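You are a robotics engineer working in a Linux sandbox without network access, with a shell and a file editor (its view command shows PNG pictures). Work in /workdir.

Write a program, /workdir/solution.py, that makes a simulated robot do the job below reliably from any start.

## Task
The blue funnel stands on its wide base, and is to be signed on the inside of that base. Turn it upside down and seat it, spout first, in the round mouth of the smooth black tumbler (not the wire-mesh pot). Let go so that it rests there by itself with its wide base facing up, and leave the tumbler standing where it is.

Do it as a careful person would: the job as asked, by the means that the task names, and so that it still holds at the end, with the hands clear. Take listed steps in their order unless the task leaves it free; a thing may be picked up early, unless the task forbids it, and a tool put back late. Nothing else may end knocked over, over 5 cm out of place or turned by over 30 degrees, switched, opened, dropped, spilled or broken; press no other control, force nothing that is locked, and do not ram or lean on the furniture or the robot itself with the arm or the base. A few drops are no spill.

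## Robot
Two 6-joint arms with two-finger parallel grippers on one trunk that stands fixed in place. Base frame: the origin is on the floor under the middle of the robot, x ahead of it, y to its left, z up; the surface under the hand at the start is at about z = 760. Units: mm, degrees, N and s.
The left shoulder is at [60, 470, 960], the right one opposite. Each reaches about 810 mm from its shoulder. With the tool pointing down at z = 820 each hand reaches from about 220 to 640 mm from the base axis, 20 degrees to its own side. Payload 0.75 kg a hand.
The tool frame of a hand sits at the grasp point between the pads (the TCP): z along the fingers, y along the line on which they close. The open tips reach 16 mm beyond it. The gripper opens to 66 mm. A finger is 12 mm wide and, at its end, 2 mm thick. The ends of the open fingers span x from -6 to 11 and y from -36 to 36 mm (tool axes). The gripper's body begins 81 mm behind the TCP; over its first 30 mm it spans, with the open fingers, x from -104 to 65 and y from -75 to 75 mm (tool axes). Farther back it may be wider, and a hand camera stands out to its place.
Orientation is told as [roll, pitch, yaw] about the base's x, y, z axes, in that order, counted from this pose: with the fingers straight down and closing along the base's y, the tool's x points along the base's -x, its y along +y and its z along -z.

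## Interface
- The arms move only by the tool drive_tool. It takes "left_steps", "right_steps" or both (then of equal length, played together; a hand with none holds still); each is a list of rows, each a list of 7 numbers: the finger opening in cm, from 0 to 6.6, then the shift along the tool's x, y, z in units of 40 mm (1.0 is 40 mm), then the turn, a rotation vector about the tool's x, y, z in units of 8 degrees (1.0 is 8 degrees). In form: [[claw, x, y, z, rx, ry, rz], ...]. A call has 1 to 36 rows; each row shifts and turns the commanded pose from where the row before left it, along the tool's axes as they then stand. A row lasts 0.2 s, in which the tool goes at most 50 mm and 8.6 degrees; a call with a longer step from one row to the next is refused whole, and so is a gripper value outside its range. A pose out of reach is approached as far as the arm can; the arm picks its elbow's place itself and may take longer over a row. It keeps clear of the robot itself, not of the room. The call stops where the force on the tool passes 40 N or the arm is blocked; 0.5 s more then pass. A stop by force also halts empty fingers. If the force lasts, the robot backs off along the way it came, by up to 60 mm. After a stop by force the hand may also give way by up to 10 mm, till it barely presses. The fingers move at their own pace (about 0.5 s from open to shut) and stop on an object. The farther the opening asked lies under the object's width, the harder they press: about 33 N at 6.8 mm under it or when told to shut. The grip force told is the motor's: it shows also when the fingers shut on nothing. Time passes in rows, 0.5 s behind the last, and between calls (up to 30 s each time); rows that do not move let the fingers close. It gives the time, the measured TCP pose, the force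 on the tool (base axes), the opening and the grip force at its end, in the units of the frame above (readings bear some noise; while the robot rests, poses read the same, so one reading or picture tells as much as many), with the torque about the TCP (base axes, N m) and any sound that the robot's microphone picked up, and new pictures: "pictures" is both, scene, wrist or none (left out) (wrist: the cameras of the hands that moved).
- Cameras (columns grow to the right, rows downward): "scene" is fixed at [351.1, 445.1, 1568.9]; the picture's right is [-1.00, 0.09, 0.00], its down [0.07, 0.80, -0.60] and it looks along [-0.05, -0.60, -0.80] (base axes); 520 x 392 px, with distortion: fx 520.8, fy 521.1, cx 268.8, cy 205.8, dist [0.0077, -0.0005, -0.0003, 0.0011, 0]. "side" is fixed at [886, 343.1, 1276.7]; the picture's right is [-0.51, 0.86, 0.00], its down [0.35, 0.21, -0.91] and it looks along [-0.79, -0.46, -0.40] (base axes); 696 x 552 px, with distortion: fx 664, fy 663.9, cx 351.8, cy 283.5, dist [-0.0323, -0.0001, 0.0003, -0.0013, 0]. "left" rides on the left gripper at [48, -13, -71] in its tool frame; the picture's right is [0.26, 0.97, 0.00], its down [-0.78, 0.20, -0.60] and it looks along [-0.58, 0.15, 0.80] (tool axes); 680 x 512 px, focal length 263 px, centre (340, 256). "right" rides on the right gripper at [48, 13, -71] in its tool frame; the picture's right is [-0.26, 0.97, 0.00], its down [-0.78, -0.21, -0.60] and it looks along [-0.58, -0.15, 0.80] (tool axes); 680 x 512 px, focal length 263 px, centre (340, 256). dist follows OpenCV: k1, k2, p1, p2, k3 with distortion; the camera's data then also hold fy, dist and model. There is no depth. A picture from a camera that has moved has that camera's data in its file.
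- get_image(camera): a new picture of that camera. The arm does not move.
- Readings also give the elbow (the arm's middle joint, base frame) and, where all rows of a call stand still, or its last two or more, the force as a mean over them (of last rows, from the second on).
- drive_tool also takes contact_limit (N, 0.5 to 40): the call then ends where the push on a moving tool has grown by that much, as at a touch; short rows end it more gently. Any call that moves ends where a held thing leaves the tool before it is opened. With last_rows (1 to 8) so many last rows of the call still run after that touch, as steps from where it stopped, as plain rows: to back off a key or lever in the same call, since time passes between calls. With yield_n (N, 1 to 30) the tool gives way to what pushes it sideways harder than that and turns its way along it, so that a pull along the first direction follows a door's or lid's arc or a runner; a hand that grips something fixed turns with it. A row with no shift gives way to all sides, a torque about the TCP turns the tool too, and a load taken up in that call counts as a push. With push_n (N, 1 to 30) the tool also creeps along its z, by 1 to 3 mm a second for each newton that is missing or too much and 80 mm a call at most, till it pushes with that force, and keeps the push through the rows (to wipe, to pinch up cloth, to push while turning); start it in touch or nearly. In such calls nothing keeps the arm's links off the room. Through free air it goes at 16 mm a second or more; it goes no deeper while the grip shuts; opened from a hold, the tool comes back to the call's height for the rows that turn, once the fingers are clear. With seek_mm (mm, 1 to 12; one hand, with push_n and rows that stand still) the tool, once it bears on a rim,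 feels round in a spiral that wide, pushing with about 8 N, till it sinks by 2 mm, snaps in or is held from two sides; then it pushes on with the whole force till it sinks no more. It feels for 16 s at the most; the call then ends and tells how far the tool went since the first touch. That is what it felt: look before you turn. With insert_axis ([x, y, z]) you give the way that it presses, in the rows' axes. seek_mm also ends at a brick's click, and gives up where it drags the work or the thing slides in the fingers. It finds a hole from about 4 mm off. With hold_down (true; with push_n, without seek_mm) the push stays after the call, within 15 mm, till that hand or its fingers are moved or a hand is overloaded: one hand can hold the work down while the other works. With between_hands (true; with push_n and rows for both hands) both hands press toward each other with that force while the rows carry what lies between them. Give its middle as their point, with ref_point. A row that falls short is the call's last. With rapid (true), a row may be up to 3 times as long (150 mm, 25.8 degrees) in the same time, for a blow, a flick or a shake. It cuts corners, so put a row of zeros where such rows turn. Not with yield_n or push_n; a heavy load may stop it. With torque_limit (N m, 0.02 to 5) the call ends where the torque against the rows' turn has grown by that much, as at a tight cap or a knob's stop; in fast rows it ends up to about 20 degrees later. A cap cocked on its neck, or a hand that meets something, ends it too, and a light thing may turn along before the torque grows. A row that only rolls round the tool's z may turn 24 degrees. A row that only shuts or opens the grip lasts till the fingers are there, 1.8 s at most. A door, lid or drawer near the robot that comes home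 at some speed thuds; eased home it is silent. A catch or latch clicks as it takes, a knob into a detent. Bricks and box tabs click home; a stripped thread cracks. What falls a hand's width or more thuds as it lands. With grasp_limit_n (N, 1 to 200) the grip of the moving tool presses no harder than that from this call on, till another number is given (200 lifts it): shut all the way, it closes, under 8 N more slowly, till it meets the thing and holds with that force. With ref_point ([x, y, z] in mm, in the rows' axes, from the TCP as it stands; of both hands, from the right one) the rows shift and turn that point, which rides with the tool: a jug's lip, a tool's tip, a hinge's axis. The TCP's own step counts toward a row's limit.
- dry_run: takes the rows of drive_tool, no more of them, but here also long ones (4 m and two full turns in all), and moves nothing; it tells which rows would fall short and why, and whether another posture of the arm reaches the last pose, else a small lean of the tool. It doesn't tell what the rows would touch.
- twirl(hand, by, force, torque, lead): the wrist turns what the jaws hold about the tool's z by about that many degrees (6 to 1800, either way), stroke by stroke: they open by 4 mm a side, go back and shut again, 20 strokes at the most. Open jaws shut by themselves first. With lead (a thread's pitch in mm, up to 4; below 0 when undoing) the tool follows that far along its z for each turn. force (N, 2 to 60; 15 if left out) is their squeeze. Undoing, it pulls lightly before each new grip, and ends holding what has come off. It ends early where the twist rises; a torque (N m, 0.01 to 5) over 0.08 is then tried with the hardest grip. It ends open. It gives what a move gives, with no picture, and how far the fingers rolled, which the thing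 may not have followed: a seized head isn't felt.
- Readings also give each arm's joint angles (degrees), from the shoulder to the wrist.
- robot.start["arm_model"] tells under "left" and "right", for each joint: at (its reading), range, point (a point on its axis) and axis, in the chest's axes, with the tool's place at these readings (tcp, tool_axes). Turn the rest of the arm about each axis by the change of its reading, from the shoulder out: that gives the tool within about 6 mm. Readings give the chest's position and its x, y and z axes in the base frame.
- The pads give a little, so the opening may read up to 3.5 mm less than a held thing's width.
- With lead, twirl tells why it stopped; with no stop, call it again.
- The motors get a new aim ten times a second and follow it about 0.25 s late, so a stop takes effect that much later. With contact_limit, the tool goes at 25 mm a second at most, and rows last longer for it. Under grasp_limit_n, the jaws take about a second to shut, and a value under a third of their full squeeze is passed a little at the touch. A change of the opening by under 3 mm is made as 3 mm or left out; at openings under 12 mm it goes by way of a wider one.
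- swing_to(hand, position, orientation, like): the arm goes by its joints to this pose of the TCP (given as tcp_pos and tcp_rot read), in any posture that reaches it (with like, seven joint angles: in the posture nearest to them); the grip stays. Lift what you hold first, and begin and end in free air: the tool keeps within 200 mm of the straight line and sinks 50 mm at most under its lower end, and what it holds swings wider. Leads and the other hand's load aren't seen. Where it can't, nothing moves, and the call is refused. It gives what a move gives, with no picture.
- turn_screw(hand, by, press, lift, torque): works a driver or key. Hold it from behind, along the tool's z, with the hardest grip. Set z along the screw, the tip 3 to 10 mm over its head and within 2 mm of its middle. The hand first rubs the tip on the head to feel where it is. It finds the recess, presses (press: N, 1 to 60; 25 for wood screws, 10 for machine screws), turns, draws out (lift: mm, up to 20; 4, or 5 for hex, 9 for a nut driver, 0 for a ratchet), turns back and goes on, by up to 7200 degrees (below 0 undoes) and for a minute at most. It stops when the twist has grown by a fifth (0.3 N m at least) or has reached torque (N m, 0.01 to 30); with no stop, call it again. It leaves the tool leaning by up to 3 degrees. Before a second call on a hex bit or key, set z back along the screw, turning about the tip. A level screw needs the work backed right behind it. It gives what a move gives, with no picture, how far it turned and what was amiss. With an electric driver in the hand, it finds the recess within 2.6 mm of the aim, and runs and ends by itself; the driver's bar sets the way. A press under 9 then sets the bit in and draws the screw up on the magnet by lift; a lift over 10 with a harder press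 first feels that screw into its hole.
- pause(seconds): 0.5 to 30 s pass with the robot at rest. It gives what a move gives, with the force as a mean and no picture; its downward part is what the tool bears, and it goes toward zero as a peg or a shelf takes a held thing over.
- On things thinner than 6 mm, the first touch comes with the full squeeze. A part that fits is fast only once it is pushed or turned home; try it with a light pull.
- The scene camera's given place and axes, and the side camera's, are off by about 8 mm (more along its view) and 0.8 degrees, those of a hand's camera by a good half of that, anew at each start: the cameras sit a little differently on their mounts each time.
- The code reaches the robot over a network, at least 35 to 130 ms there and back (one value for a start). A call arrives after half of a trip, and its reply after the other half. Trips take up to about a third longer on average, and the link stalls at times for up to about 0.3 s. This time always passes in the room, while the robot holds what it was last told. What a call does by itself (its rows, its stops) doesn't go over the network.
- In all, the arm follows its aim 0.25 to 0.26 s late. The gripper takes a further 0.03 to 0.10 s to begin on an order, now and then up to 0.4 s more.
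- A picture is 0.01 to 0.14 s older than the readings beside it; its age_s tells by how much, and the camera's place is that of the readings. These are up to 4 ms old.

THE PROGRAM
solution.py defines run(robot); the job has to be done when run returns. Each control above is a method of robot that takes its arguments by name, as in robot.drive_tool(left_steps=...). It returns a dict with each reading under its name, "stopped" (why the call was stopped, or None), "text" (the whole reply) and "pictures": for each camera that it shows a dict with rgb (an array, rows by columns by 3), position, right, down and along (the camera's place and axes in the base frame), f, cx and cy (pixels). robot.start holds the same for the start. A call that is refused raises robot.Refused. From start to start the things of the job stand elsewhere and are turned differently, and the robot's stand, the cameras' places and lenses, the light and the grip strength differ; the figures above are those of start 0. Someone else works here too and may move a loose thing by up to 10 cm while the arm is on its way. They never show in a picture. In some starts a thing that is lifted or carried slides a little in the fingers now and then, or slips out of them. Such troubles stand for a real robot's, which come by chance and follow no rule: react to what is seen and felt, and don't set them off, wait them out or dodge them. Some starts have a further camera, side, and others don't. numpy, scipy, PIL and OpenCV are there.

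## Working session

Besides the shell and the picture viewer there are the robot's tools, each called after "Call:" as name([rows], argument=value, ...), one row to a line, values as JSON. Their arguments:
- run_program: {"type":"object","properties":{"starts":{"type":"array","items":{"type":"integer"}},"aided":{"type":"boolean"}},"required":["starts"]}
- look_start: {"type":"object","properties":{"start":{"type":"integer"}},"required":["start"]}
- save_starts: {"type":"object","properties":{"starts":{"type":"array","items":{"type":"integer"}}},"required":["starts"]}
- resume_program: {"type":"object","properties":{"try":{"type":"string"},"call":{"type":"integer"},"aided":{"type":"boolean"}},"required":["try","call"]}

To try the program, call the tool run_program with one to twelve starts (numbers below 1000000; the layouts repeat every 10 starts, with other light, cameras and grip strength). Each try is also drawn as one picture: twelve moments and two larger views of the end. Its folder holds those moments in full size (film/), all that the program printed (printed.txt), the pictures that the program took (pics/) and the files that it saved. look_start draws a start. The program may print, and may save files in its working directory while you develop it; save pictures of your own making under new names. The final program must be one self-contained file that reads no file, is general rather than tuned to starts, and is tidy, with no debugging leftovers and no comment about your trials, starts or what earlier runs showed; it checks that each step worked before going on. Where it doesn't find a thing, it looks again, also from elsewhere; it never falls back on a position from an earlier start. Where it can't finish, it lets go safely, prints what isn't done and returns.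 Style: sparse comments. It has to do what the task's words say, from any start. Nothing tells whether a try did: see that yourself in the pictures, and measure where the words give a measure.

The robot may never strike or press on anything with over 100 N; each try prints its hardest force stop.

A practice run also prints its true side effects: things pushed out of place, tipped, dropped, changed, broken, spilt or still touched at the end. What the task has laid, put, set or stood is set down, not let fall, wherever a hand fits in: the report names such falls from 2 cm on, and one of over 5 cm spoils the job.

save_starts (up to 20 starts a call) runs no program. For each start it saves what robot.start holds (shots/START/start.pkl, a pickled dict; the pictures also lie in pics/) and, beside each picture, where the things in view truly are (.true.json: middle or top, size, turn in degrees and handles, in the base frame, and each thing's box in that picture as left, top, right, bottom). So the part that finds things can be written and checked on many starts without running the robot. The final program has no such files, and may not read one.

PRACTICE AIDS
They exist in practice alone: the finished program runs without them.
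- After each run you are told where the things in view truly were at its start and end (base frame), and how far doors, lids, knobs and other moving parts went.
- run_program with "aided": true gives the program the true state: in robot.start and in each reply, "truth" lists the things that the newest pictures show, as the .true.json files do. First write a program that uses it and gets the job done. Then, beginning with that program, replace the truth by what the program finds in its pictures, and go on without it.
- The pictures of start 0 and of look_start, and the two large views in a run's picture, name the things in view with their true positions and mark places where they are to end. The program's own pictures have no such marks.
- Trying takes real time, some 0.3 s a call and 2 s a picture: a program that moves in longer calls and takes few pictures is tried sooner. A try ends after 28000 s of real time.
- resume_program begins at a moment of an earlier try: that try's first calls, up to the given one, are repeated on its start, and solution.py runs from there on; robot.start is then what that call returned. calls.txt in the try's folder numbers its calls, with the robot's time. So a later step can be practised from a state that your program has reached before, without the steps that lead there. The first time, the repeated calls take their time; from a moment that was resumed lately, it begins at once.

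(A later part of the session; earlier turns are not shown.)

View /workdir/pics/m0.png

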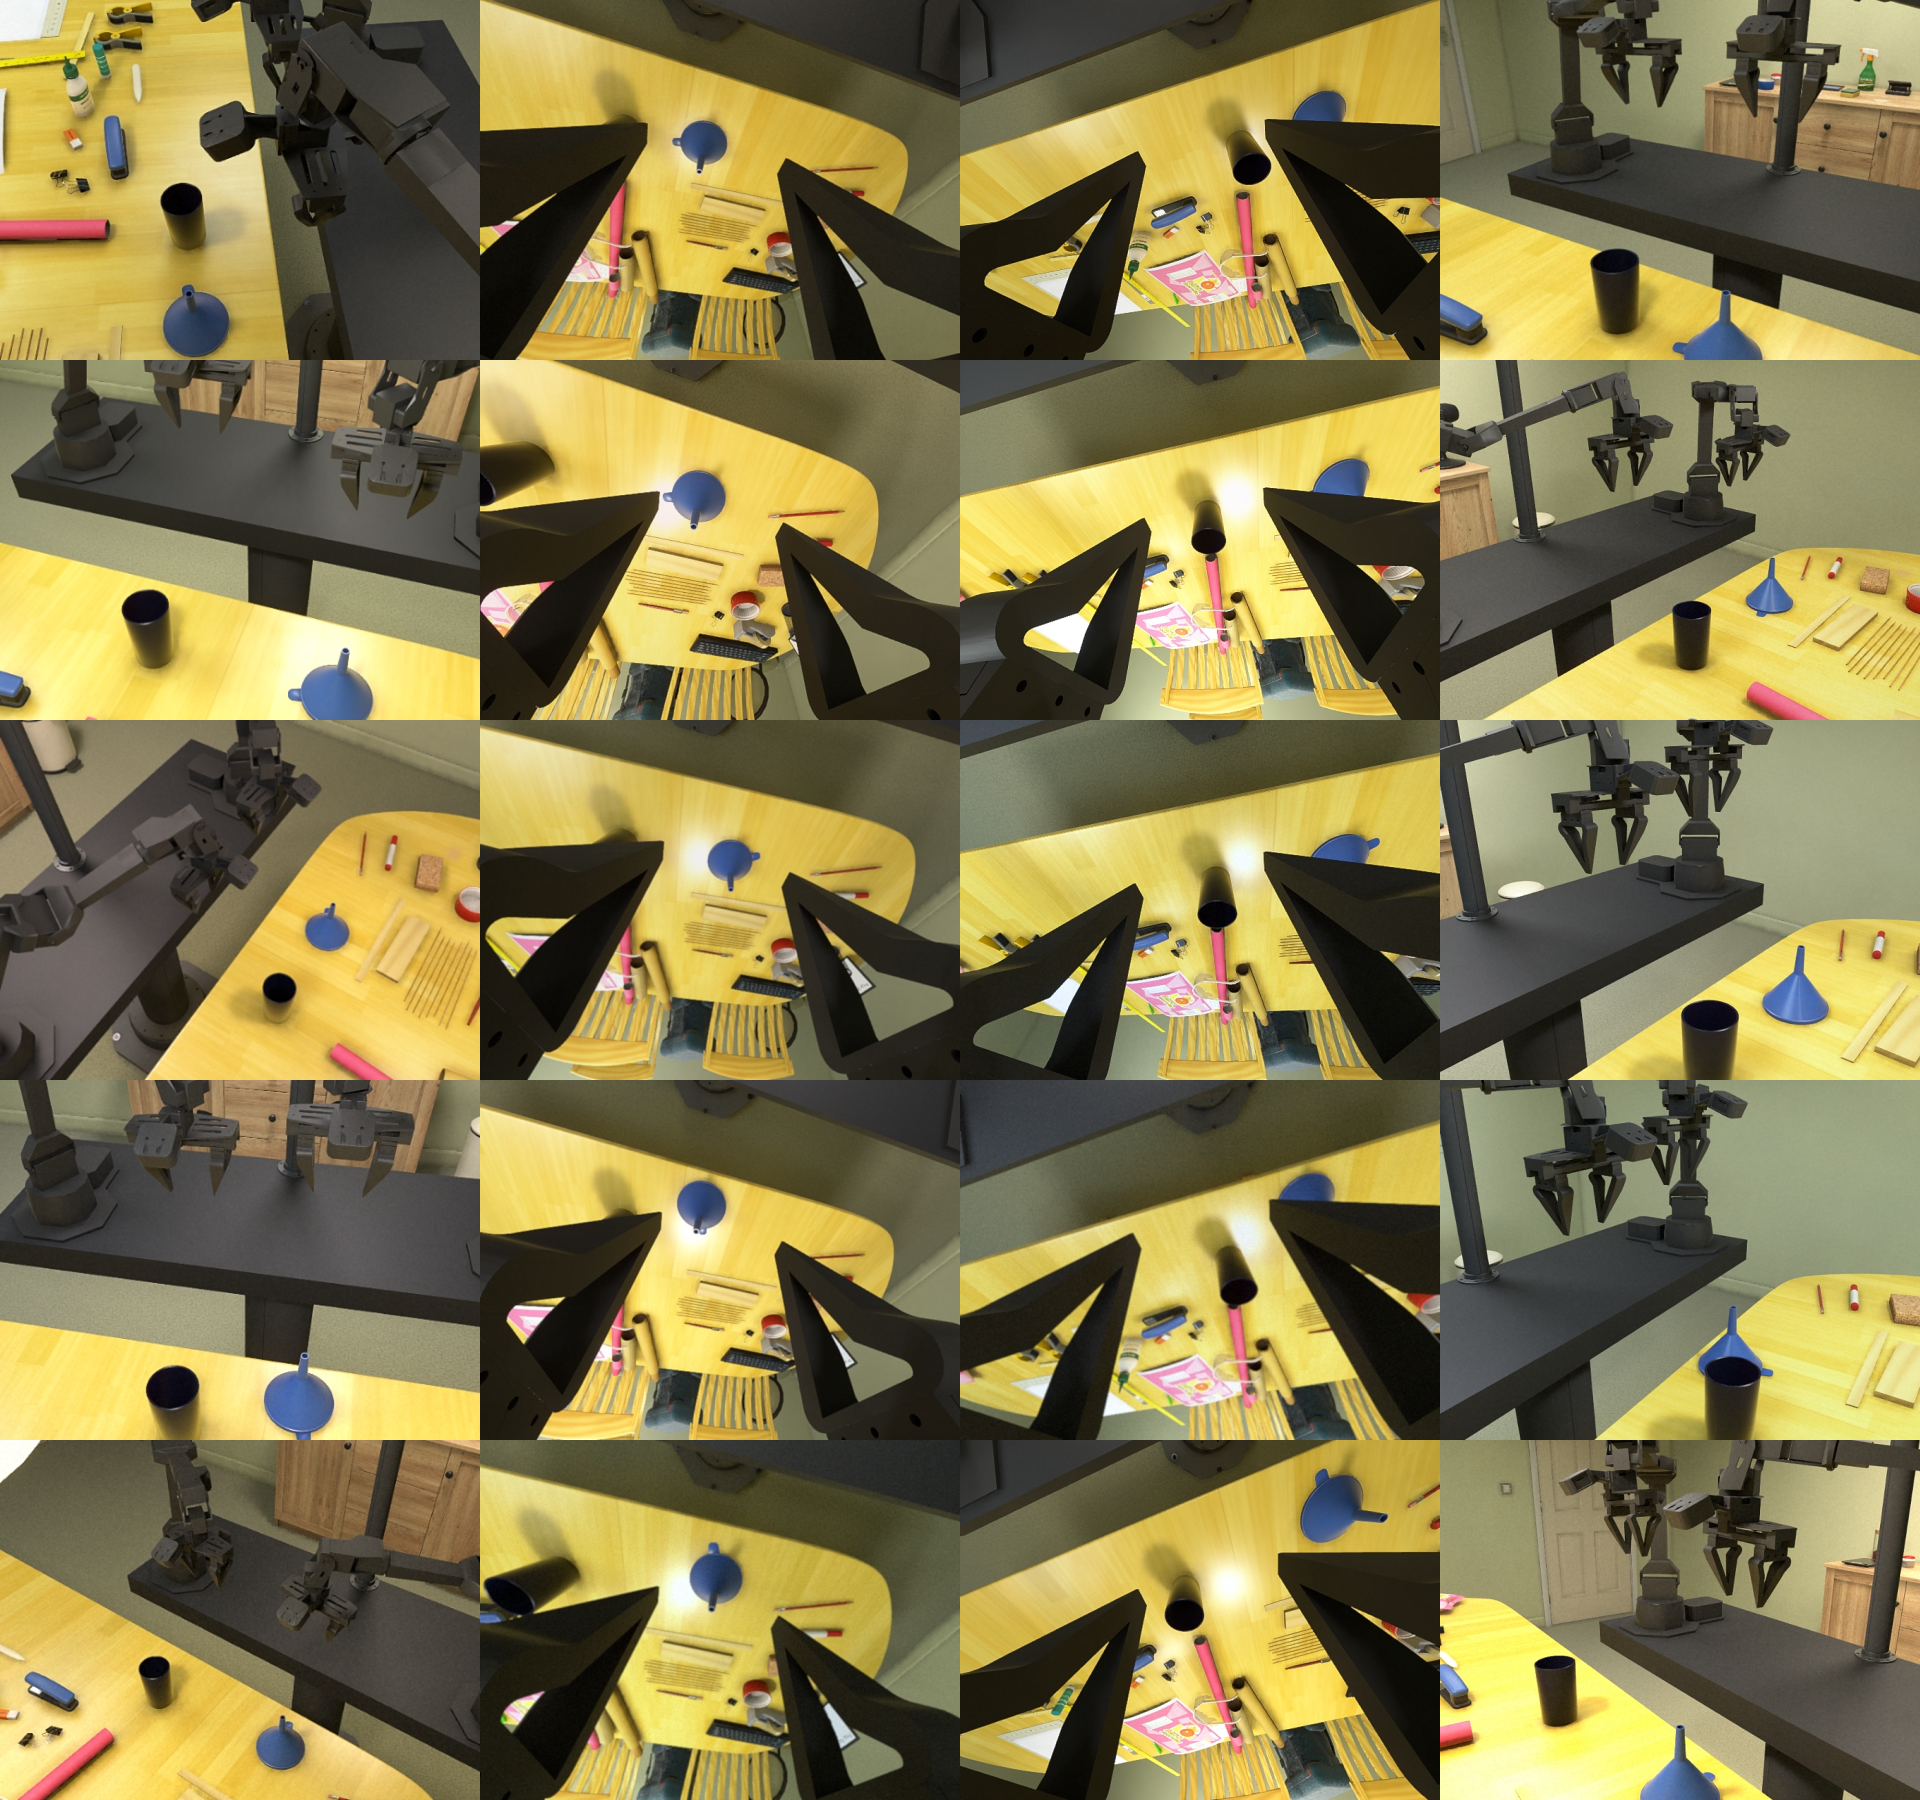

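View /workdir/pics/m5.png

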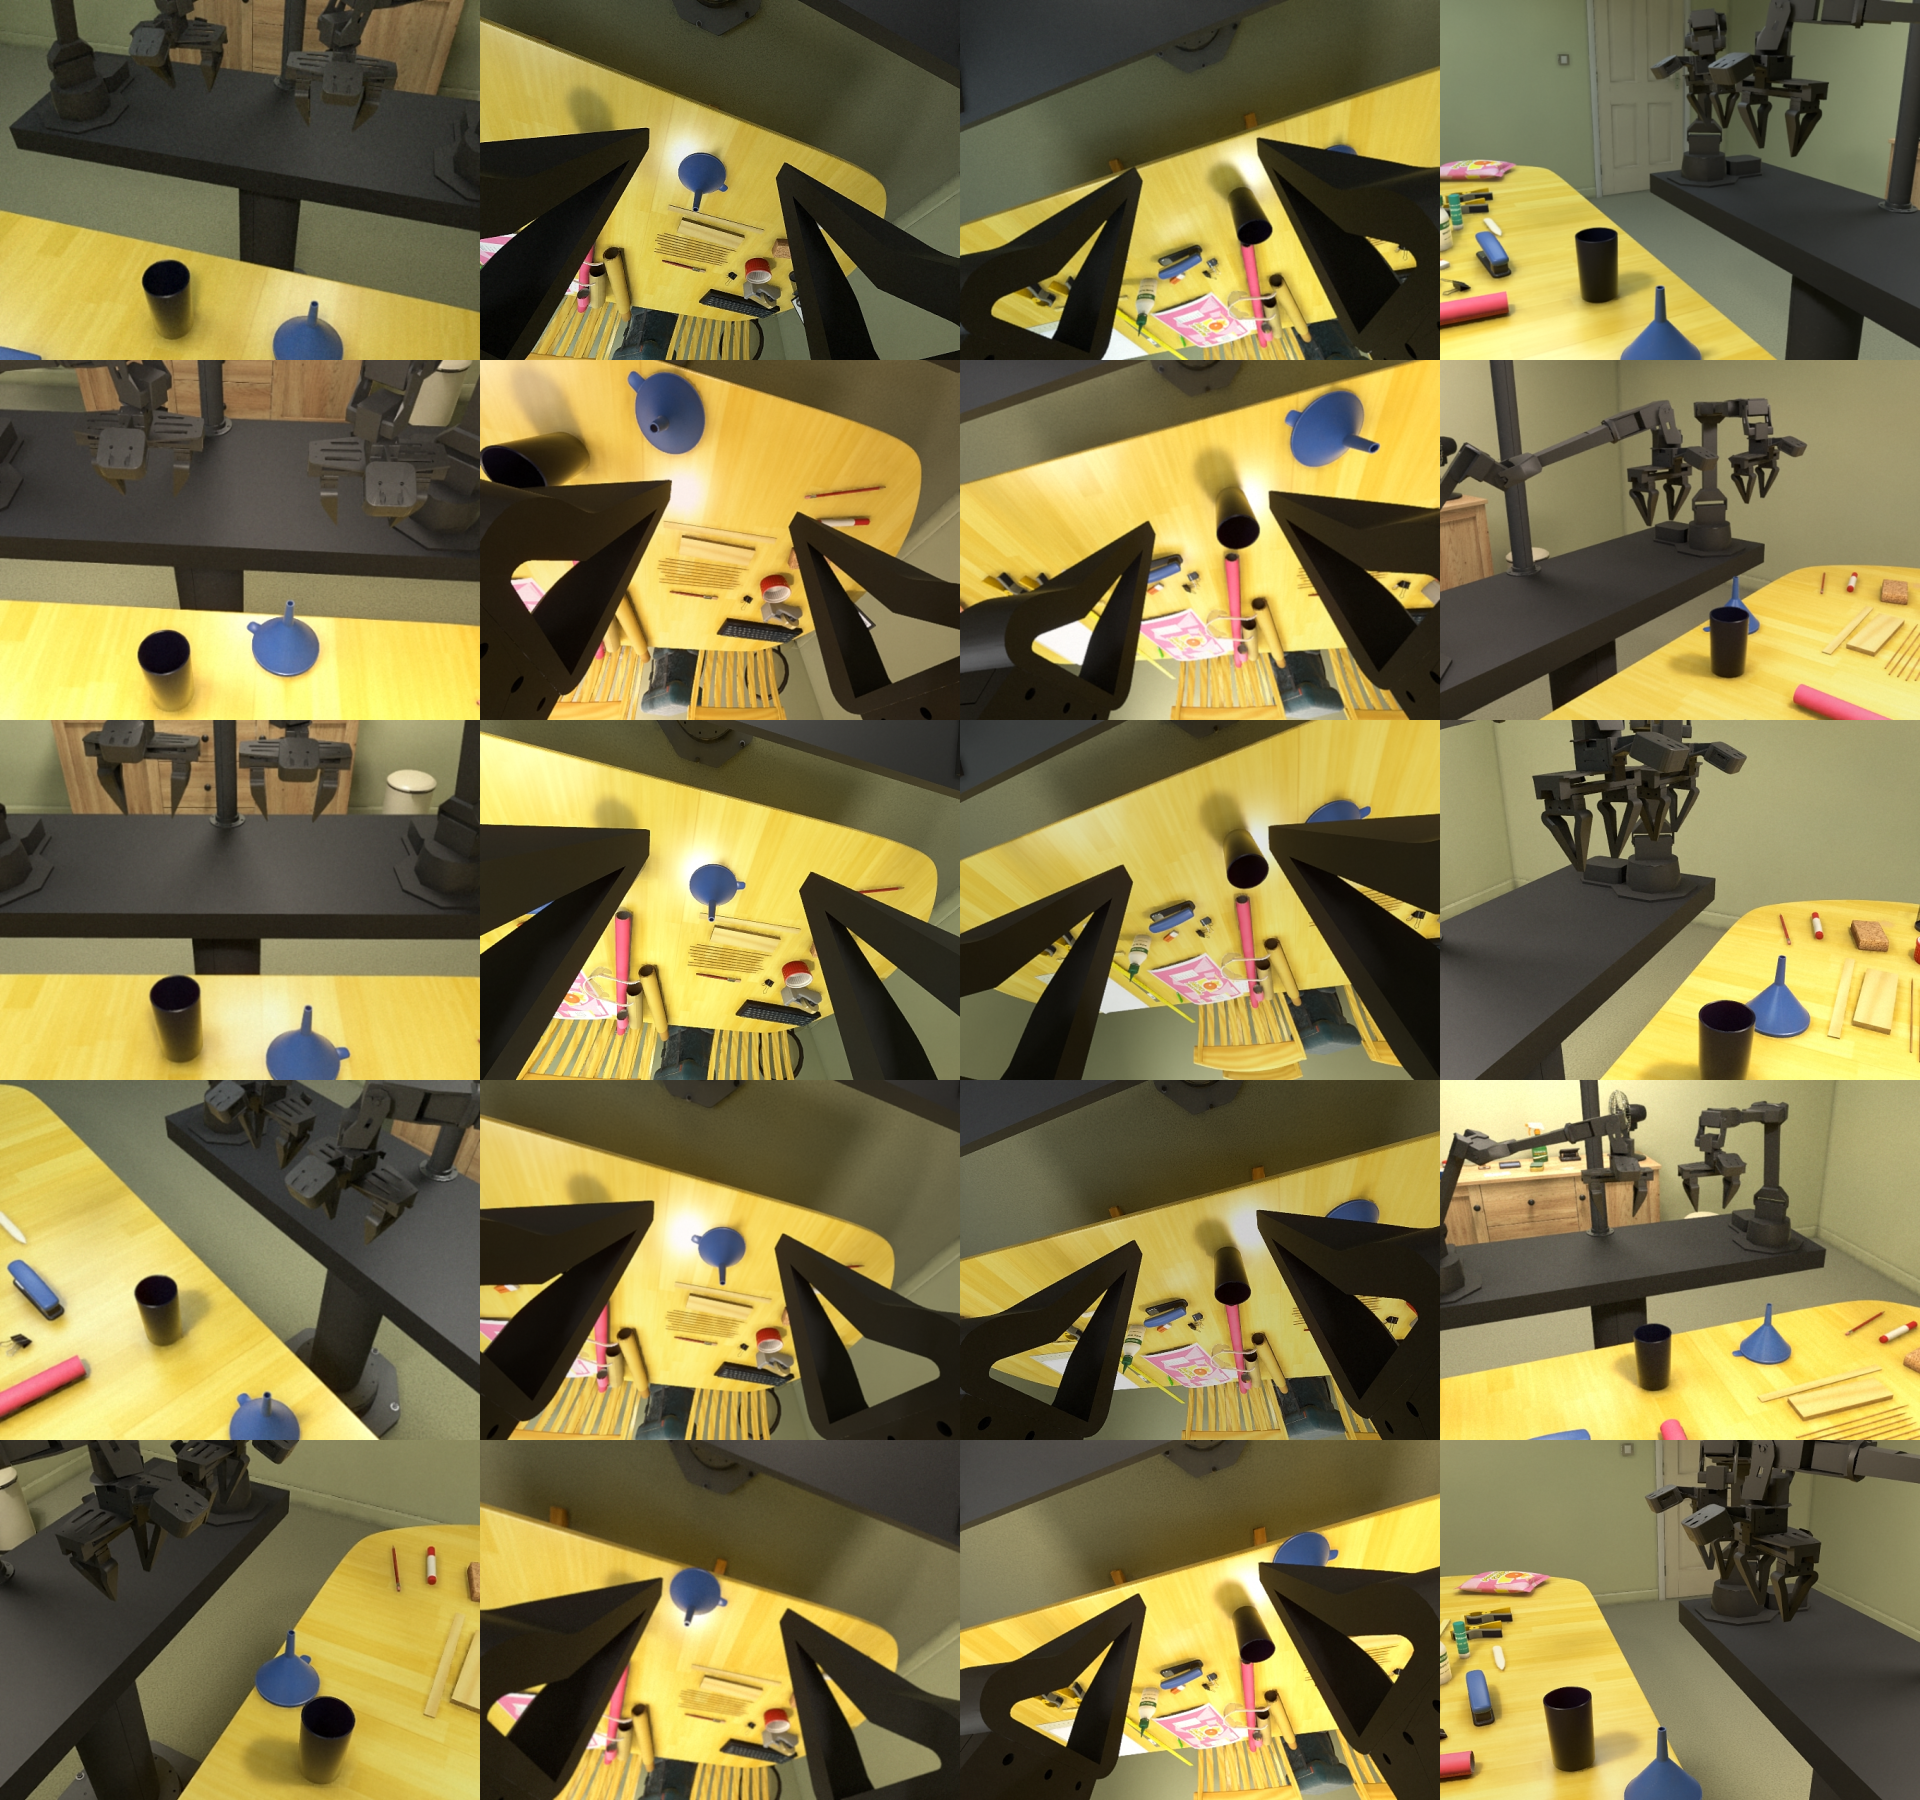

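```bash
cd /workdir; cat > crop.py <<'E'
import pickle, json, numpy as np, cv2
from PIL import Image
out=[];out2=[]
for s,c in [(2,'side'),(7,'side'),(1,'scene'),(6,'right'),(4,'right'),(6,'left'),(8,'side'),(6,'scene')]:
    d=pickle.load(open(f'shots/{s}/start.pkl','rb'))
    for t in json.load(open(f'shots/{s}/pics/000_{c}.true.json'))['things']:
        if t['name'] in('funnel',):
            l,tp,r,b=t['box']; cx,cy=(l+r)/2,(tp+b)/2; h=max(r-l,b-tp)/2+8
            k=400/(2*h)
            M=np.array([[k,0,200-k*cx],[0,k,200-k*cy]])
            out.append(cv2.warpAffine(d['pictures'][c]['rgb'],M,(400,400),flags=cv2.INTER_CUBIC))
Image.fromarray(np.vstack([np.hstack(out[:4]),np.hstack(out[4:8])])).save('pics/crop.png')
E
python3 crop.py
```

```text
(no output)
```

View /workdir/pics/crop.png

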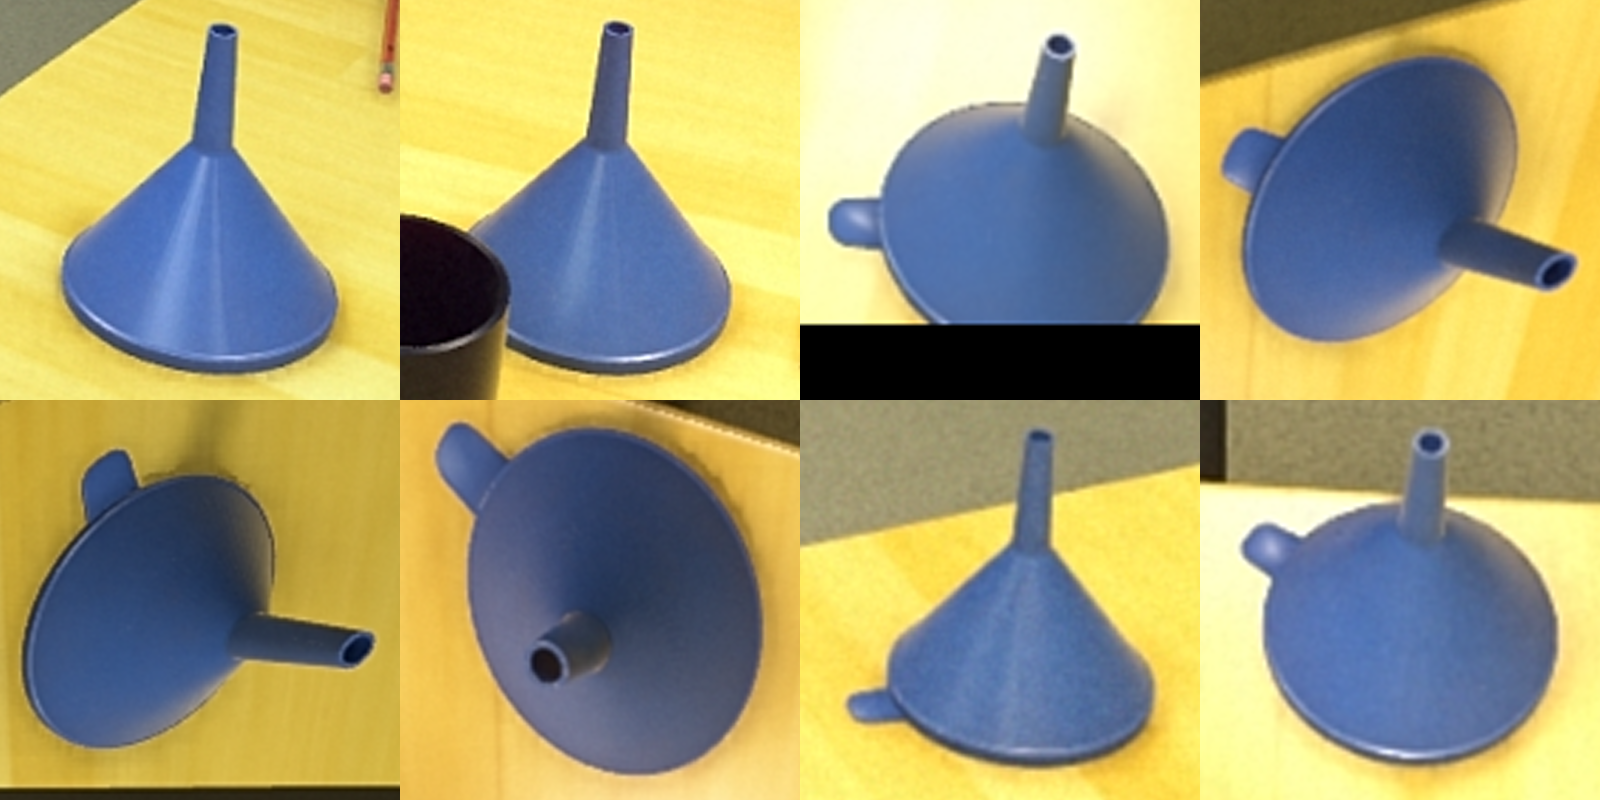

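```bash
cd /workdir; cat > fitprof.py <<'E'
import pickle, json, numpy as np, cv2
from scipy.optimize import least_squares
from scipy import ndimage
def proj(c,P):
    d=P-c['position']; x=d@c['right']; y=d@c['down']; z=d@c['along']
    x=x/z;y=y/z
    if 'dist' in c:
        k1,k2,p1,p2,k3=c['dist']; r=x*x+y*y; g=1+k1*r+k2*r*r
        x,y=x*g+2*p1*x*y+p2*(r+2*x*x), y*g+p1*(r+2*y*y)+2*p2*x*y
    return np.stack([c['f']*x+c['cx'],c.get('fy',c['f'])*y+c['cy']],-1)
def blue(rgb):
    f=rgb.astype(np.float32)
    return (f[...,2]-f[...,0])
A=np.linspace(0,2*np.pi,64,endpoint=False)
def sd_poly(poly,pts):
    h=cv2.convexHull(poly.astype(np.float32),returnPoints=False)[:,0]; h=poly[h]
    e=np.roll(h,-1,0)-h; n=np.stack([e[:,1],-e[:,0]],1); n/=np.linalg.norm(n,axis=1)[:,None]+1e-12
    if ((h.mean(0)-h[0])@n[0])>0: n=-n
    return ((pts[:,None]-h[None])*n[None]).sum(-1).max(1)
def sd(c,p,yaw,prof,pts,tab):
    rings=[proj(c,p+np.stack([r*np.cos(A),r*np.sin(A),0*A+h],1)) for r,h in prof]
    d=[sd_poly(np.vstack(rings[i:i+2]),pts) for i in range(len(rings)-1)]
    u=np.array([np.cos(yaw),np.sin(yaw),0]);v=np.array([-u[1],u[0],0]);w=tab[0]
    T=np.array([p+u*a+v*b+[0,0,z] for a,b in[(50,w),(50,-w),(72,w),(72,-w),(77.5,w/2),(77.5,-w/2)] for z in(0,tab[1])])
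    d.append(sd_poly(proj(c,T),pts))
    return np.min(d,0)
views=[]
for s in range(20):
    d=pickle.load(open(f'shots/{s}/start.pkl','rb'))
    for cn,c in d['pictures'].items():
        th=json.load(open(f'shots/{s}/pics/000_{cn}.true.json'))['things']
        for t in th:
            if t['name']!='funnel': continue
            l,tp,r,b=t['box'];H,W=c['rgb'].shape[:2]
            yaw=np.radians(t['yaw']);p=np.array(t['centre'])-10*np.array([np.cos(yaw),np.sin(yaw),0]);p[2]=760
            if cn in('left','right'):
                if cn=='left':
                    pr=np.vstack([proj(c,p+np.stack([r_*np.cos(A),r_*np.sin(A),0*A+h],1)) for r_,h in[(57.5,0),(5,125)]]+[proj(c,p[None]+77.5*np.array([np.cos(yaw),np.sin(yaw),0]))])
                    print(s,'left box',t['box'],'pred',np.r_[pr.min(0),pr.max(0)].round())
                continue
            if l<3 or tp<3 or r>W-3 or b>H-3 or r-l<75: continue
            B=cv2.GaussianBlur(blue(c['rgb']),(0,0),0.6)
            sub=B[tp:b+1,l:r+1]; thr=(np.percentile(sub,90)+np.percentile(sub,10))/2
            K=4;Bi=cv2.resize(B,None,fx=K,fy=K,interpolation=cv2.INTER_LINEAR)
            m=(Bi>thr);mm=np.zeros_like(m);mm[(tp-4)*K:(b+4)*K,(l-4)*K:(r+4)*K]=1;m&=mm
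            lab,n=ndimage.label(m);m=lab==np.argmax(np.bincount(lab.ravel())[1:])+1
            ct=max(cv2.findContours(m.astype(np.uint8),cv2.RETR_EXTERNAL,cv2.CHAIN_APPROX_NONE)[0],key=len)[::8,0]
            pts=(ct+.5)/K-.5
            views.append((s,cn,c,p,yaw,pts))
def mk(q): return [(57.5,0),(57.5,q[0]),(q[1],q[0]),(q[2],q[3]),(q[4],125)]
q=np.array([5,56,8.2,72,5.5,11,2.])
good=[]
for s,cn,c,p,yaw,pts in views:
    r=least_squares(lambda x:sd(c,p+x,yaw,mk(q),pts,q[5:]),np.zeros(3),loss='soft_l1',f_scale=.5,diff_step=None)
    print(s,cn,r.x.round(1),np.sqrt(np.mean(r.fun**2)).round(2))
    if np.sqrt(np.mean(r.fun**2))<1: good.append((c,p+r.x,yaw,pts))
def res(x):
    return np.concatenate([sd(c,p+x[7+3*i:10+3*i],yaw,mk(x),pts,x[5:7]) for i,(c,p,yaw,pts) in enumerate(good)])
r=least_squares(res,np.r_[q,np.zeros(3*len(good))],loss='soft_l1',f_scale=.5,max_nfev=20)
print(r.x[:7].round(2),np.sqrt(np.mean(r.fun**2)))
E
python3 fitprof.py
```

```text
0 left box [272, 171, 351, 248] pred [271. 173. 348. 247.]
1 left box [259, 157, 348, 242] pred [264. 151. 353. 237.]
2 left box [322, 170, 397, 245] pred [303. 182. 378. 255.]
3 left box [279, 143, 349, 220] pred [272. 145. 342. 223.]
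4 left box [297, 145, 372, 245] pred [278. 123. 356. 226.]
5 left box [281, 217, 351, 301] pred [287. 210. 356. 294.]
6 left box [209, 16, 319, 134] pred [221.  35. 322. 144.]
7 left box [296, 205, 376, 287] pred [291. 202. 367. 281.]
8 left box [299, 209, 376, 292] pred [301. 211. 377. 294.]
9 left box [268, 181, 351, 266] pred [266. 169. 349. 255.]
10 left box [238, 136, 323, 213] pred [239. 139. 322. 215.]
11 left box [288, 188, 373, 274] pred [296. 189. 378. 274.]
12 left box [327, 173, 405, 251] pred [308. 185. 385. 262.]
13 left box [271, 148, 348, 235] pred [267. 153. 343. 240.]
14 left box [304, 139, 380, 238] pred [288. 124. 366. 227.]Traceback (most recent call last):
  File "/workdir/fitprof.py", line 34, in <module>
    l,tp,r,b=t['box'];H,W=c['rgb'].shape[:2]
             ~^^^^^^^
KeyError: 'box'
```

```bash
cd /workdir; sed -i "s/if t\['name'\]!='funnel': continue/if t['name']!='funnel' or 'box' not in t: continue/; s/print(s,'left box'/0 and print(s,'left box'/" fitprof.py; python3 fitprof.py
```

```text
2 side [-3.1 11.   1.9] 0.18
3 side [-21.7  13.7   1.5] 2.28
6 scene [ -7.2  -7.3 -31.9] 1.1
6 side [ 210.7 -366.9  240.1] 11.75
7 side [-11.1   5.3  -7.1] 5.11
8 side [-14.3  18.3   3.4] 0.91
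11 side [10.7  1.8  2.1] 0.43
13 scene [-3.1  9.3  2.9] 0.26
13 side [-0.  11.7 -8.2] 0.29
14 side [302.2 121.9 200.3] 14.66
15 side [ 0.2 -5.3  0.5] 5.41
16 side [10.6  4.3 14.8] 3.66
18 side [-10.3   7.1  -2.5] 4.34
19 scene [  1.5  10.1 -30.6] 0.81
[ 4.54 56.5   7.81 72.66  6.05 11.29 -0.48] 0.48501922824453275
```

```bash
mkdir -p /workdir/dev; cd /workdir/dev; cat > kin.py <<'E'
import numpy as np, pickle
from scipy.spatial.transform import Rotation as Rot
from scipy.optimize import least_squares
D=pickle.load(open('/workdir/shots/0/start.pkl','rb'))
def fk(hand,q,model=D['arm_model']):
    m=model[hand]; R=np.eye(3); t=np.zeros(3); pts=[]
    for a,p,q0,qi in zip(m['axis'],m['point'],m['at'],q):
        a=np.array(a);p=np.array(p); pts.append(R@p+t+[0,0,960])
        if not a.any(): continue
        Ri=Rot.from_rotvec(a/np.linalg.norm(a)*np.radians(qi-q0)).as_matrix()
        t=R@(p-Ri@p)+t; R=R@Ri
    return R@np.array(m['tcp'])+t+[0,0,960], R@np.array(m['tool_axes']).T, np.array(pts)
def ik(hand,p,R,seed):
    idx=[0,1,3,4,5,6]
    def f(x):
        q=np.zeros(7);q[idx]=x; a,B,_=fk(hand,q)
        return np.r_[a-p,200*Rot.from_matrix(B@R.T).as_rotvec()]
    r=least_squares(f,np.array(seed,float)[idx]); q=np.zeros(7);q[idx]=r.x
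    return q,np.abs(r.fun).max()
def frame(z,y):
    z=np.array(z,float);z/=np.linalg.norm(z);y=np.array(y,float);y-=z*(y@z);y/=np.linalg.norm(y)
    return np.stack([np.cross(y,z),y,z],1)
def path(hand,q,p1,R1,n=12):
    p0,R0,_=fk(hand,q); rv=Rot.from_matrix(R1@R0.T).as_rotvec(); qs=[]
    for s in np.linspace(0,1,n+1)[1:]:
        q,e=ik(hand,p0+(p1-p0)*s,Rot.from_rotvec(rv*s).as_matrix()@R0,q); qs.append(np.r_[q,e])
    return np.array(qs)
if __name__=='__main__':
    np.set_printoptions(precision=0,suppress=True,linewidth=150)
    ql=D['left_joint angles'];qr=D['right_joint angles']
    for xy in[(329,170),(520,190),(366,76),(600,100),(300,270)]:
        for yaw in(0,-45,-90):
            c,s=np.cos(np.radians(yaw)),np.sin(np.radians(yaw))
            P=path('left',ql,np.array([*xy,860.]),frame([0,0,-1],[-s,c,0])); print(xy,yaw,P[-1])
    for up in (0,20,35):
      for y in([0,0,1],[1,0,0]):
        z=np.array([0,-np.cos(np.radians(up)),np.sin(np.radians(up))])
        q0=path('left',ql,np.array([430,150,950.]),frame([0,0,-1],[0,1,0] if y[2] else [1,0,0]))[-1,:7]
        P=path('left',q0,np.array([450,30,1000.])-100*z,frame(z,np.array(y)*(-1 if y[2] else 1))); print('give',up,y,P[-1],'minpitch',np.abs(P[:,5]).min(), fk('left',P[-1,:7])[2][5])
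E
python3 kin.py
```

```text
(329, 170) 0 [ 48.  19.   0. 105.   0.  57.  48.   0.]
(329, 170) -45 [ 48.  19.   0. 105.   0.  57.   3.   0.]
(329, 170) -90 [ 48.  19.   0. 105.  -0.  57. -42.   0.]
(520, 190) 0 [31. 43.  0. 62.  0. 75. 31.  0.]
(520, 190) -45 [ 31.  43.   0.  62.  -0.  75. -14.   0.]
(520, 190) -90 [ 31.  43.   0.  62.  -0.  75. -59.   0.]
(366, 76) 0 [52. 35.  0. 77.  0. 68. 52.  0.]
(366, 76) -45 [52. 35.  0. 77.  0. 68.  7.  0.]
(366, 76) -90 [ 52.  35.   0.  77.  -0.  68. -38.   0.]
(600, 100) 0 [34. 70.  0. 11.  0. 91. 34. 23.]
(600, 100) -45 [ 34.  70.   0.  11.  -0.  91. -11.  23.]
(600, 100) -90 [ 34.  70.   0.  11.  -0.  91. -56.  23.]
(300, 270) 0 [ 40.   5.   0. 126.   0.  50.  40.   0.]
(300, 270) -45 [ 40.   5.   0. 126.   0.  50.  -5.   0.]
(300, 270) -90 [ 40.   5.   0. 126.  -0.  50. -50.   0.]
give 0 [0, 0, 1] [ 20.  27.   0. 104. 103.  75. -43.   0.] minpitch 56.22656463730583 [ 450.  330. 1000.]
give 0 [1, 0, 0] [  20.   27.    0.  104.  103.   75. -133.    0.] minpitch 56.17757317538741 [ 450.  330. 1000.]
give 20 [0, 0, 1] [ 22.  42.   0. 102. 119.  94. -57.   0.] minpitch 53.98842728084896 [450. 312. 897.]
give 20 [1, 0, 0] [  22.   42.    0.  102.  119.   94. -147.    0.] minpitch 53.93545788416067 [450. 312. 898.]
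give 35 [0, 0, 1] [ 27.  55.   0.  94. 130. 107. -61.   0.] minpitch 53.142357686169944 [450. 276. 828.]
give 35 [1, 0, 0] [  27.   55.    0.   94.  130.  107. -151.    0.] minpitch 53.080750540835055 [450. 276. 828.]
```

```bash
cd /workdir/dev; cat > lib0.py <<'E'
import pickle
import numpy as np
from scipy.spatial.transform import Rotation as Rot
np.set_printoptions(precision=1,suppress=True,linewidth=170)
R0=np.diag([-1.,1,-1])
def frame(z,y):
    z=np.array(z,float);z/=np.linalg.norm(z);y=np.array(y,float);y-=z*(y@z);y/=np.linalg.norm(y)
    return np.stack([np.cross(y,z),y,z],1)
class Rig:
    def __init__(s,robot):
        s.robot=robot; s.last=robot.start; s.cmd={h:s.pose(h) for h in('left','right')}; s.grip={h:s.last[h+'_finger_gap']/10 for h in('left','right')}; s.log=[]
    def pose(s,h):
        return np.array(s.last[h+'_tcp_pos'],float),Rot.from_euler('xyz',s.last[h+'_tcp_rot'],degrees=True).as_matrix()@R0
    def note(s,tag,r):
        s.last=r; s.log.append((tag,r)); pickle.dump(s.log,open('log.pkl','wb'))
    def move(s,h,p=None,R=None,grip=None,mm=25,deg=6,hold=0,tag='',**kw):
        p0,Ra=s.cmd[h]; p=p0 if p is None else np.array(p,float); R=Ra if R is None else R
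        if grip is not None: s.grip[h]=grip
        rv=Rot.from_matrix(Ra.T@R).as_rotvec(); n=int(max(1,np.ceil(np.linalg.norm(p-p0)/mm),np.ceil(np.degrees(np.linalg.norm(rv))/deg)))
        rows=[]
        for i in range(n):
            Ri=Ra@Rot.from_rotvec(rv*i/n).as_matrix()
            rows.append([min(6.6,s.grip[h]),*map(float,Ri.T@(p-p0)/n/40),*map(float,np.degrees(rv)/n/8)])
        rows+=[[min(6.6,s.grip[h])]+[0]*6]*hold
        for i in range(0,len(rows),36):
            r=s.robot.drive_tool(**{h+'_steps':rows[i:i+36]},**kw)
        s.cmd[h]=(p,R); s.note(tag,r); a,B=s.pose(h)
        print(tag,h,'t',r['t'],'err',a-p,np.degrees(Rot.from_matrix(B@R.T).as_rotvec()),'F',r[h+'_force'],'gap',r[h+'_finger_gap'],r[h+'_grasp_force'],'q',r[h+'_joint angles'],r['stopped'])
        return r
def truth(r,name):
    T=r['truth']
    if isinstance(T,dict): T=T.get('things',T)
    for t in T:
        if t['name']==name: return t
E
cat > e1.py <<'E'
def run(robot):
    g=Rig(robot); print(robot.start['truth'])
    t=truth(robot.start,'funnel'); yaw=np.radians(t['yaw']); c=np.array(t['centre'])-10*np.array([np.cos(yaw),np.sin(yaw),0])
    Rd=frame([0,0,-1],[0,1,0])
    for gp in(6.6,5,4,3,2,1.2,0):
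        g.move('left',grip=gp,hold=3,tag=f'gap{gp}',pictures='wrist')
    r=g.move('left',[c[0],c[1],1000],Rd,grip=6.6,tag='above',pictures='both'); print(r['text']); print(r.keys())
    g.move('left',hold=3,tag='hold')
    g.move('left',hold=3,tag='hold')
    g.move('left',[c[0],c[1],930],Rd,tag='930',pictures='both')
    for d in([2,0,0],[2,0,0],[2,0,0],[-2,0,0],[-2,0,0],[-2,0,0],[0,2,0],[0,2,0],[0,2,0],[0,-2,0],[0,-2,0],[0,-2,0],[0,0,2],[0,0,2],[0,0,2],[0,0,-2],[0,0,-2],[0,0,-2]):
        g.move('left',g.cmd['left'][0]+d,tag=str(d),pictures='wrist')
    g.move('left',[c[0],c[1],870],Rd,tag='870',mm=10,pictures='both')
E
cat lib0.py e1.py > ../solution.py
```

```text
(no output)
```

Call:
run_program(starts=[2], aided=true)

```text
start 2: the program ran to its end; ended at 35 s after 30 calls; force stops 0; side effects: none; picture: runs/002_start2/film.png
truly, at the start (base frame, mm): funnel middle [473.0, 220.0, 822.0], turned 114.0 degrees; black tumbler middle [480.0, -50.0, 823.0], turned 90.0 degrees
truly, at the end (base frame, mm): funnel middle [473.0, 220.0, 822.0], turned 114.0 degrees; black tumbler middle [480.0, -50.0, 823.0], turned 90.0 degrees; spare slat middle [605.0, 270.0, 762.0], turned 91.0 degrees; scrap board middle [665.0, 270.0, 766.0], turned 88.0 degrees; bamboo skewer middle [724.0, 259.0, 761.0], turned 90.0 degrees; bamboo skewer middle [739.0, 241.0, 761.0], turned 89.0 degrees; bamboo skewer middle [754.0, 242.0, 761.0], turned 89.0 degrees; bamboo skewer middle [769.0, 238.0, 761.0], turned 90.0 degrees; pencil middle [440.0, 510.0, 764.0], turned 110.0 degrees; bamboo skewer middle [784.0, 248.0, 761.0], turned 90.0 degrees; bamboo skewer middle [798.0, 261.0, 761.0], turned 90.0 degrees; marker pen middle [511.0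, 545.0, 769.0], turned -76.0 degrees; bamboo skewer middle [813.0, 245.0, 761.0], turned 91.0 degrees; bamboo skewer middle [828.0, 245.0, 761.0], turned 92.0 degrees; sanding block middle [630.0, 530.0, 775.0], turned 105.0 degrees; marker cap middle [499.0, 594.0, 769.0], turned -76.0 degrees
.2] [-0.2  0.3 -0.2] F [-15.1, 9.0, -2.0] gap 66.0 0.0 q [31.7, 29.8, 0.0, 71.5, 0.3, 78.9, 31.4] None
[2, 0, 0] left t 20.0 err [-1.3 -1.7  1.9] [-0.2  0.2 -0.2] F [-17.3, 9.6, -2.9] gap 66.0 0.1 q [31.6, 30.1, 0.0, 71.1, 0.3, 78.9, 31.3] None
[-2, 0, 0] left t 20.8 err [ 0.7 -1.6  1.8] [-0.2  0.2 -0.2] F [3.2, -2.3, 3.2] gap 66.0 0.1 q [31.6, 30.1, 0.0, 71.1, 0.4, 78.9, 31.3] None
[-2, 0, 0] left t 21.6 err [ 1.1 -0.3 -1. ] [ 0.   0.6 -0.2] F [9.3, -5.3, 3.3] gap 66.0 0.2 q [31.6, 30.1, 0.0, 71.7, 0.4, 78.8, 31.3] None
[-2, 0, 0] left t 22.5 err [ 0.8  0.3 -4.4] [ 0.2  0.9 -0.2] F [12.7, -6.1, 2.3] gap 66.0 0.0 q [31.6, 30.0, 0.0, 72.4, 0.4, 78.5, 31.3] None
[0, 2, 0] left t 23.3 err [ 0.1 -1.3 -5.4] [ 0.3  1.1 -0.2] F [12.3, -7.5, 1.6] gap 66.0 0.1 q [31.6, 30.0, 0.0, 72.6, 0.4, 78.5, 31.3] None
[0, 2, 0] left t 24.1 err [-0.9 -1.9 -7.7] [ 0.4  1.3 -0.2] F [14.7, -9.6, 2.2] gap 66.0 0.2 q [31.5, 30.0, 0.0, 73.1, 0.4, 78.3, 31.2] None
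[0, 2, 0] left t 25.0 err [-0.9 -2.  -9.8] [ 0.5  1.4 -0.2] F [14.9, -11.1, 2.6] gap 66.0 0.1 q [31.4, 30.0, 0.0, 73.5, 0.4, 78.0, 31.0] None
[0, -2, 0] left t 25.8 err [-0.9  0.1 -9.8] [ 0.5  1.4 -0.2] F [3.5, -2.2, -2.9] gap 66.0 0.1 q [31.3, 30.0, 0.0, 73.5, 0.4, 78.0, 31.0] None
[0, -2, 0] left t 26.7 err [-1.1  1.6 -9.5] [ 0.4  1.4 -0.2] F [-2.5, 1.7, -4.8] gap 66.0 0.2 q [31.4, 30.0, 0.0, 73.5, 0.4, 78.0, 31.1] None
[0, -2, 0] left t 27.5 err [ 0.3  1.1 -6.6] [ 0.2  0.9 -0.2] F [-8.6, 6.1, -5.8] gap 66.0 0.0 q [31.6, 30.0, 0.0, 72.9, 0.4, 78.0, 31.2] None
[0, 0, 2] left t 28.3 err [ 0.1  1.  -7.3] [ 0.2  1.  -0.2] F [-8.4, 5.7, -5.5] gap 66.0 0.1 q [31.6, 30.0, 0.0, 72.7, 0.4, 78.4, 31.3] None
[0, 0, 2] left t 29.2 err [-0.3  1.  -8.3] [ 0.3  1.2 -0.2] F [-7.2, 5.3, -5.6] gap 66.0 0.1 q [31.6, 30.0, 0.0, 72.5, 0.4, 78.7, 31.3] None
[0, 0, 2] left t 30.1 err [-0.6  1.2 -9.4] [ 0.4  1.3 -0.2] F [-5.8, 4.9, -6.6] gap 66.0 0.1 q [31.6, 30.0, 0.0, 72.3, 0.4, 79.0, 31.3] None
[0, 0, -2] left t 30.9 err [-0.6  1.  -7.2] [ 0.4  1.3 -0.2] F [3.1, -1.3, -1.0] gap 66.0 0.0 q [31.6, 29.9, 0.0, 72.3, 0.4, 79.1, 31.3] None
[0, 0, -2] left t 31.8 err [-0.2  0.7 -5. ] [ 0.3  1.1 -0.2] F [7.3, -3.9, 1.6] gap 66.0 0.1 q [31.6, 29.9, 0.0, 72.3, 0.4, 78.9, 31.3] None
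[0, 0, -2] left t 32.6 err [ 0.6  0.1 -3. ] [ 0.1  0.9 -0.2] F [8.6, -4.0, 1.2] gap 66.0 0.0 q [31.7, 29.9, 0.0, 72.3, 0.4, 78.6, 31.3] None
870 left t 34.5 err [ 1.2 -1.1  7.1] [-0.5 -0.1 -0.2] F [3.4, -1.2, 5.6] gap 66.0 0.2 q [31.7, 32.3, 0.0, 78.2, 0.4, 69.2, 31.4] None
```

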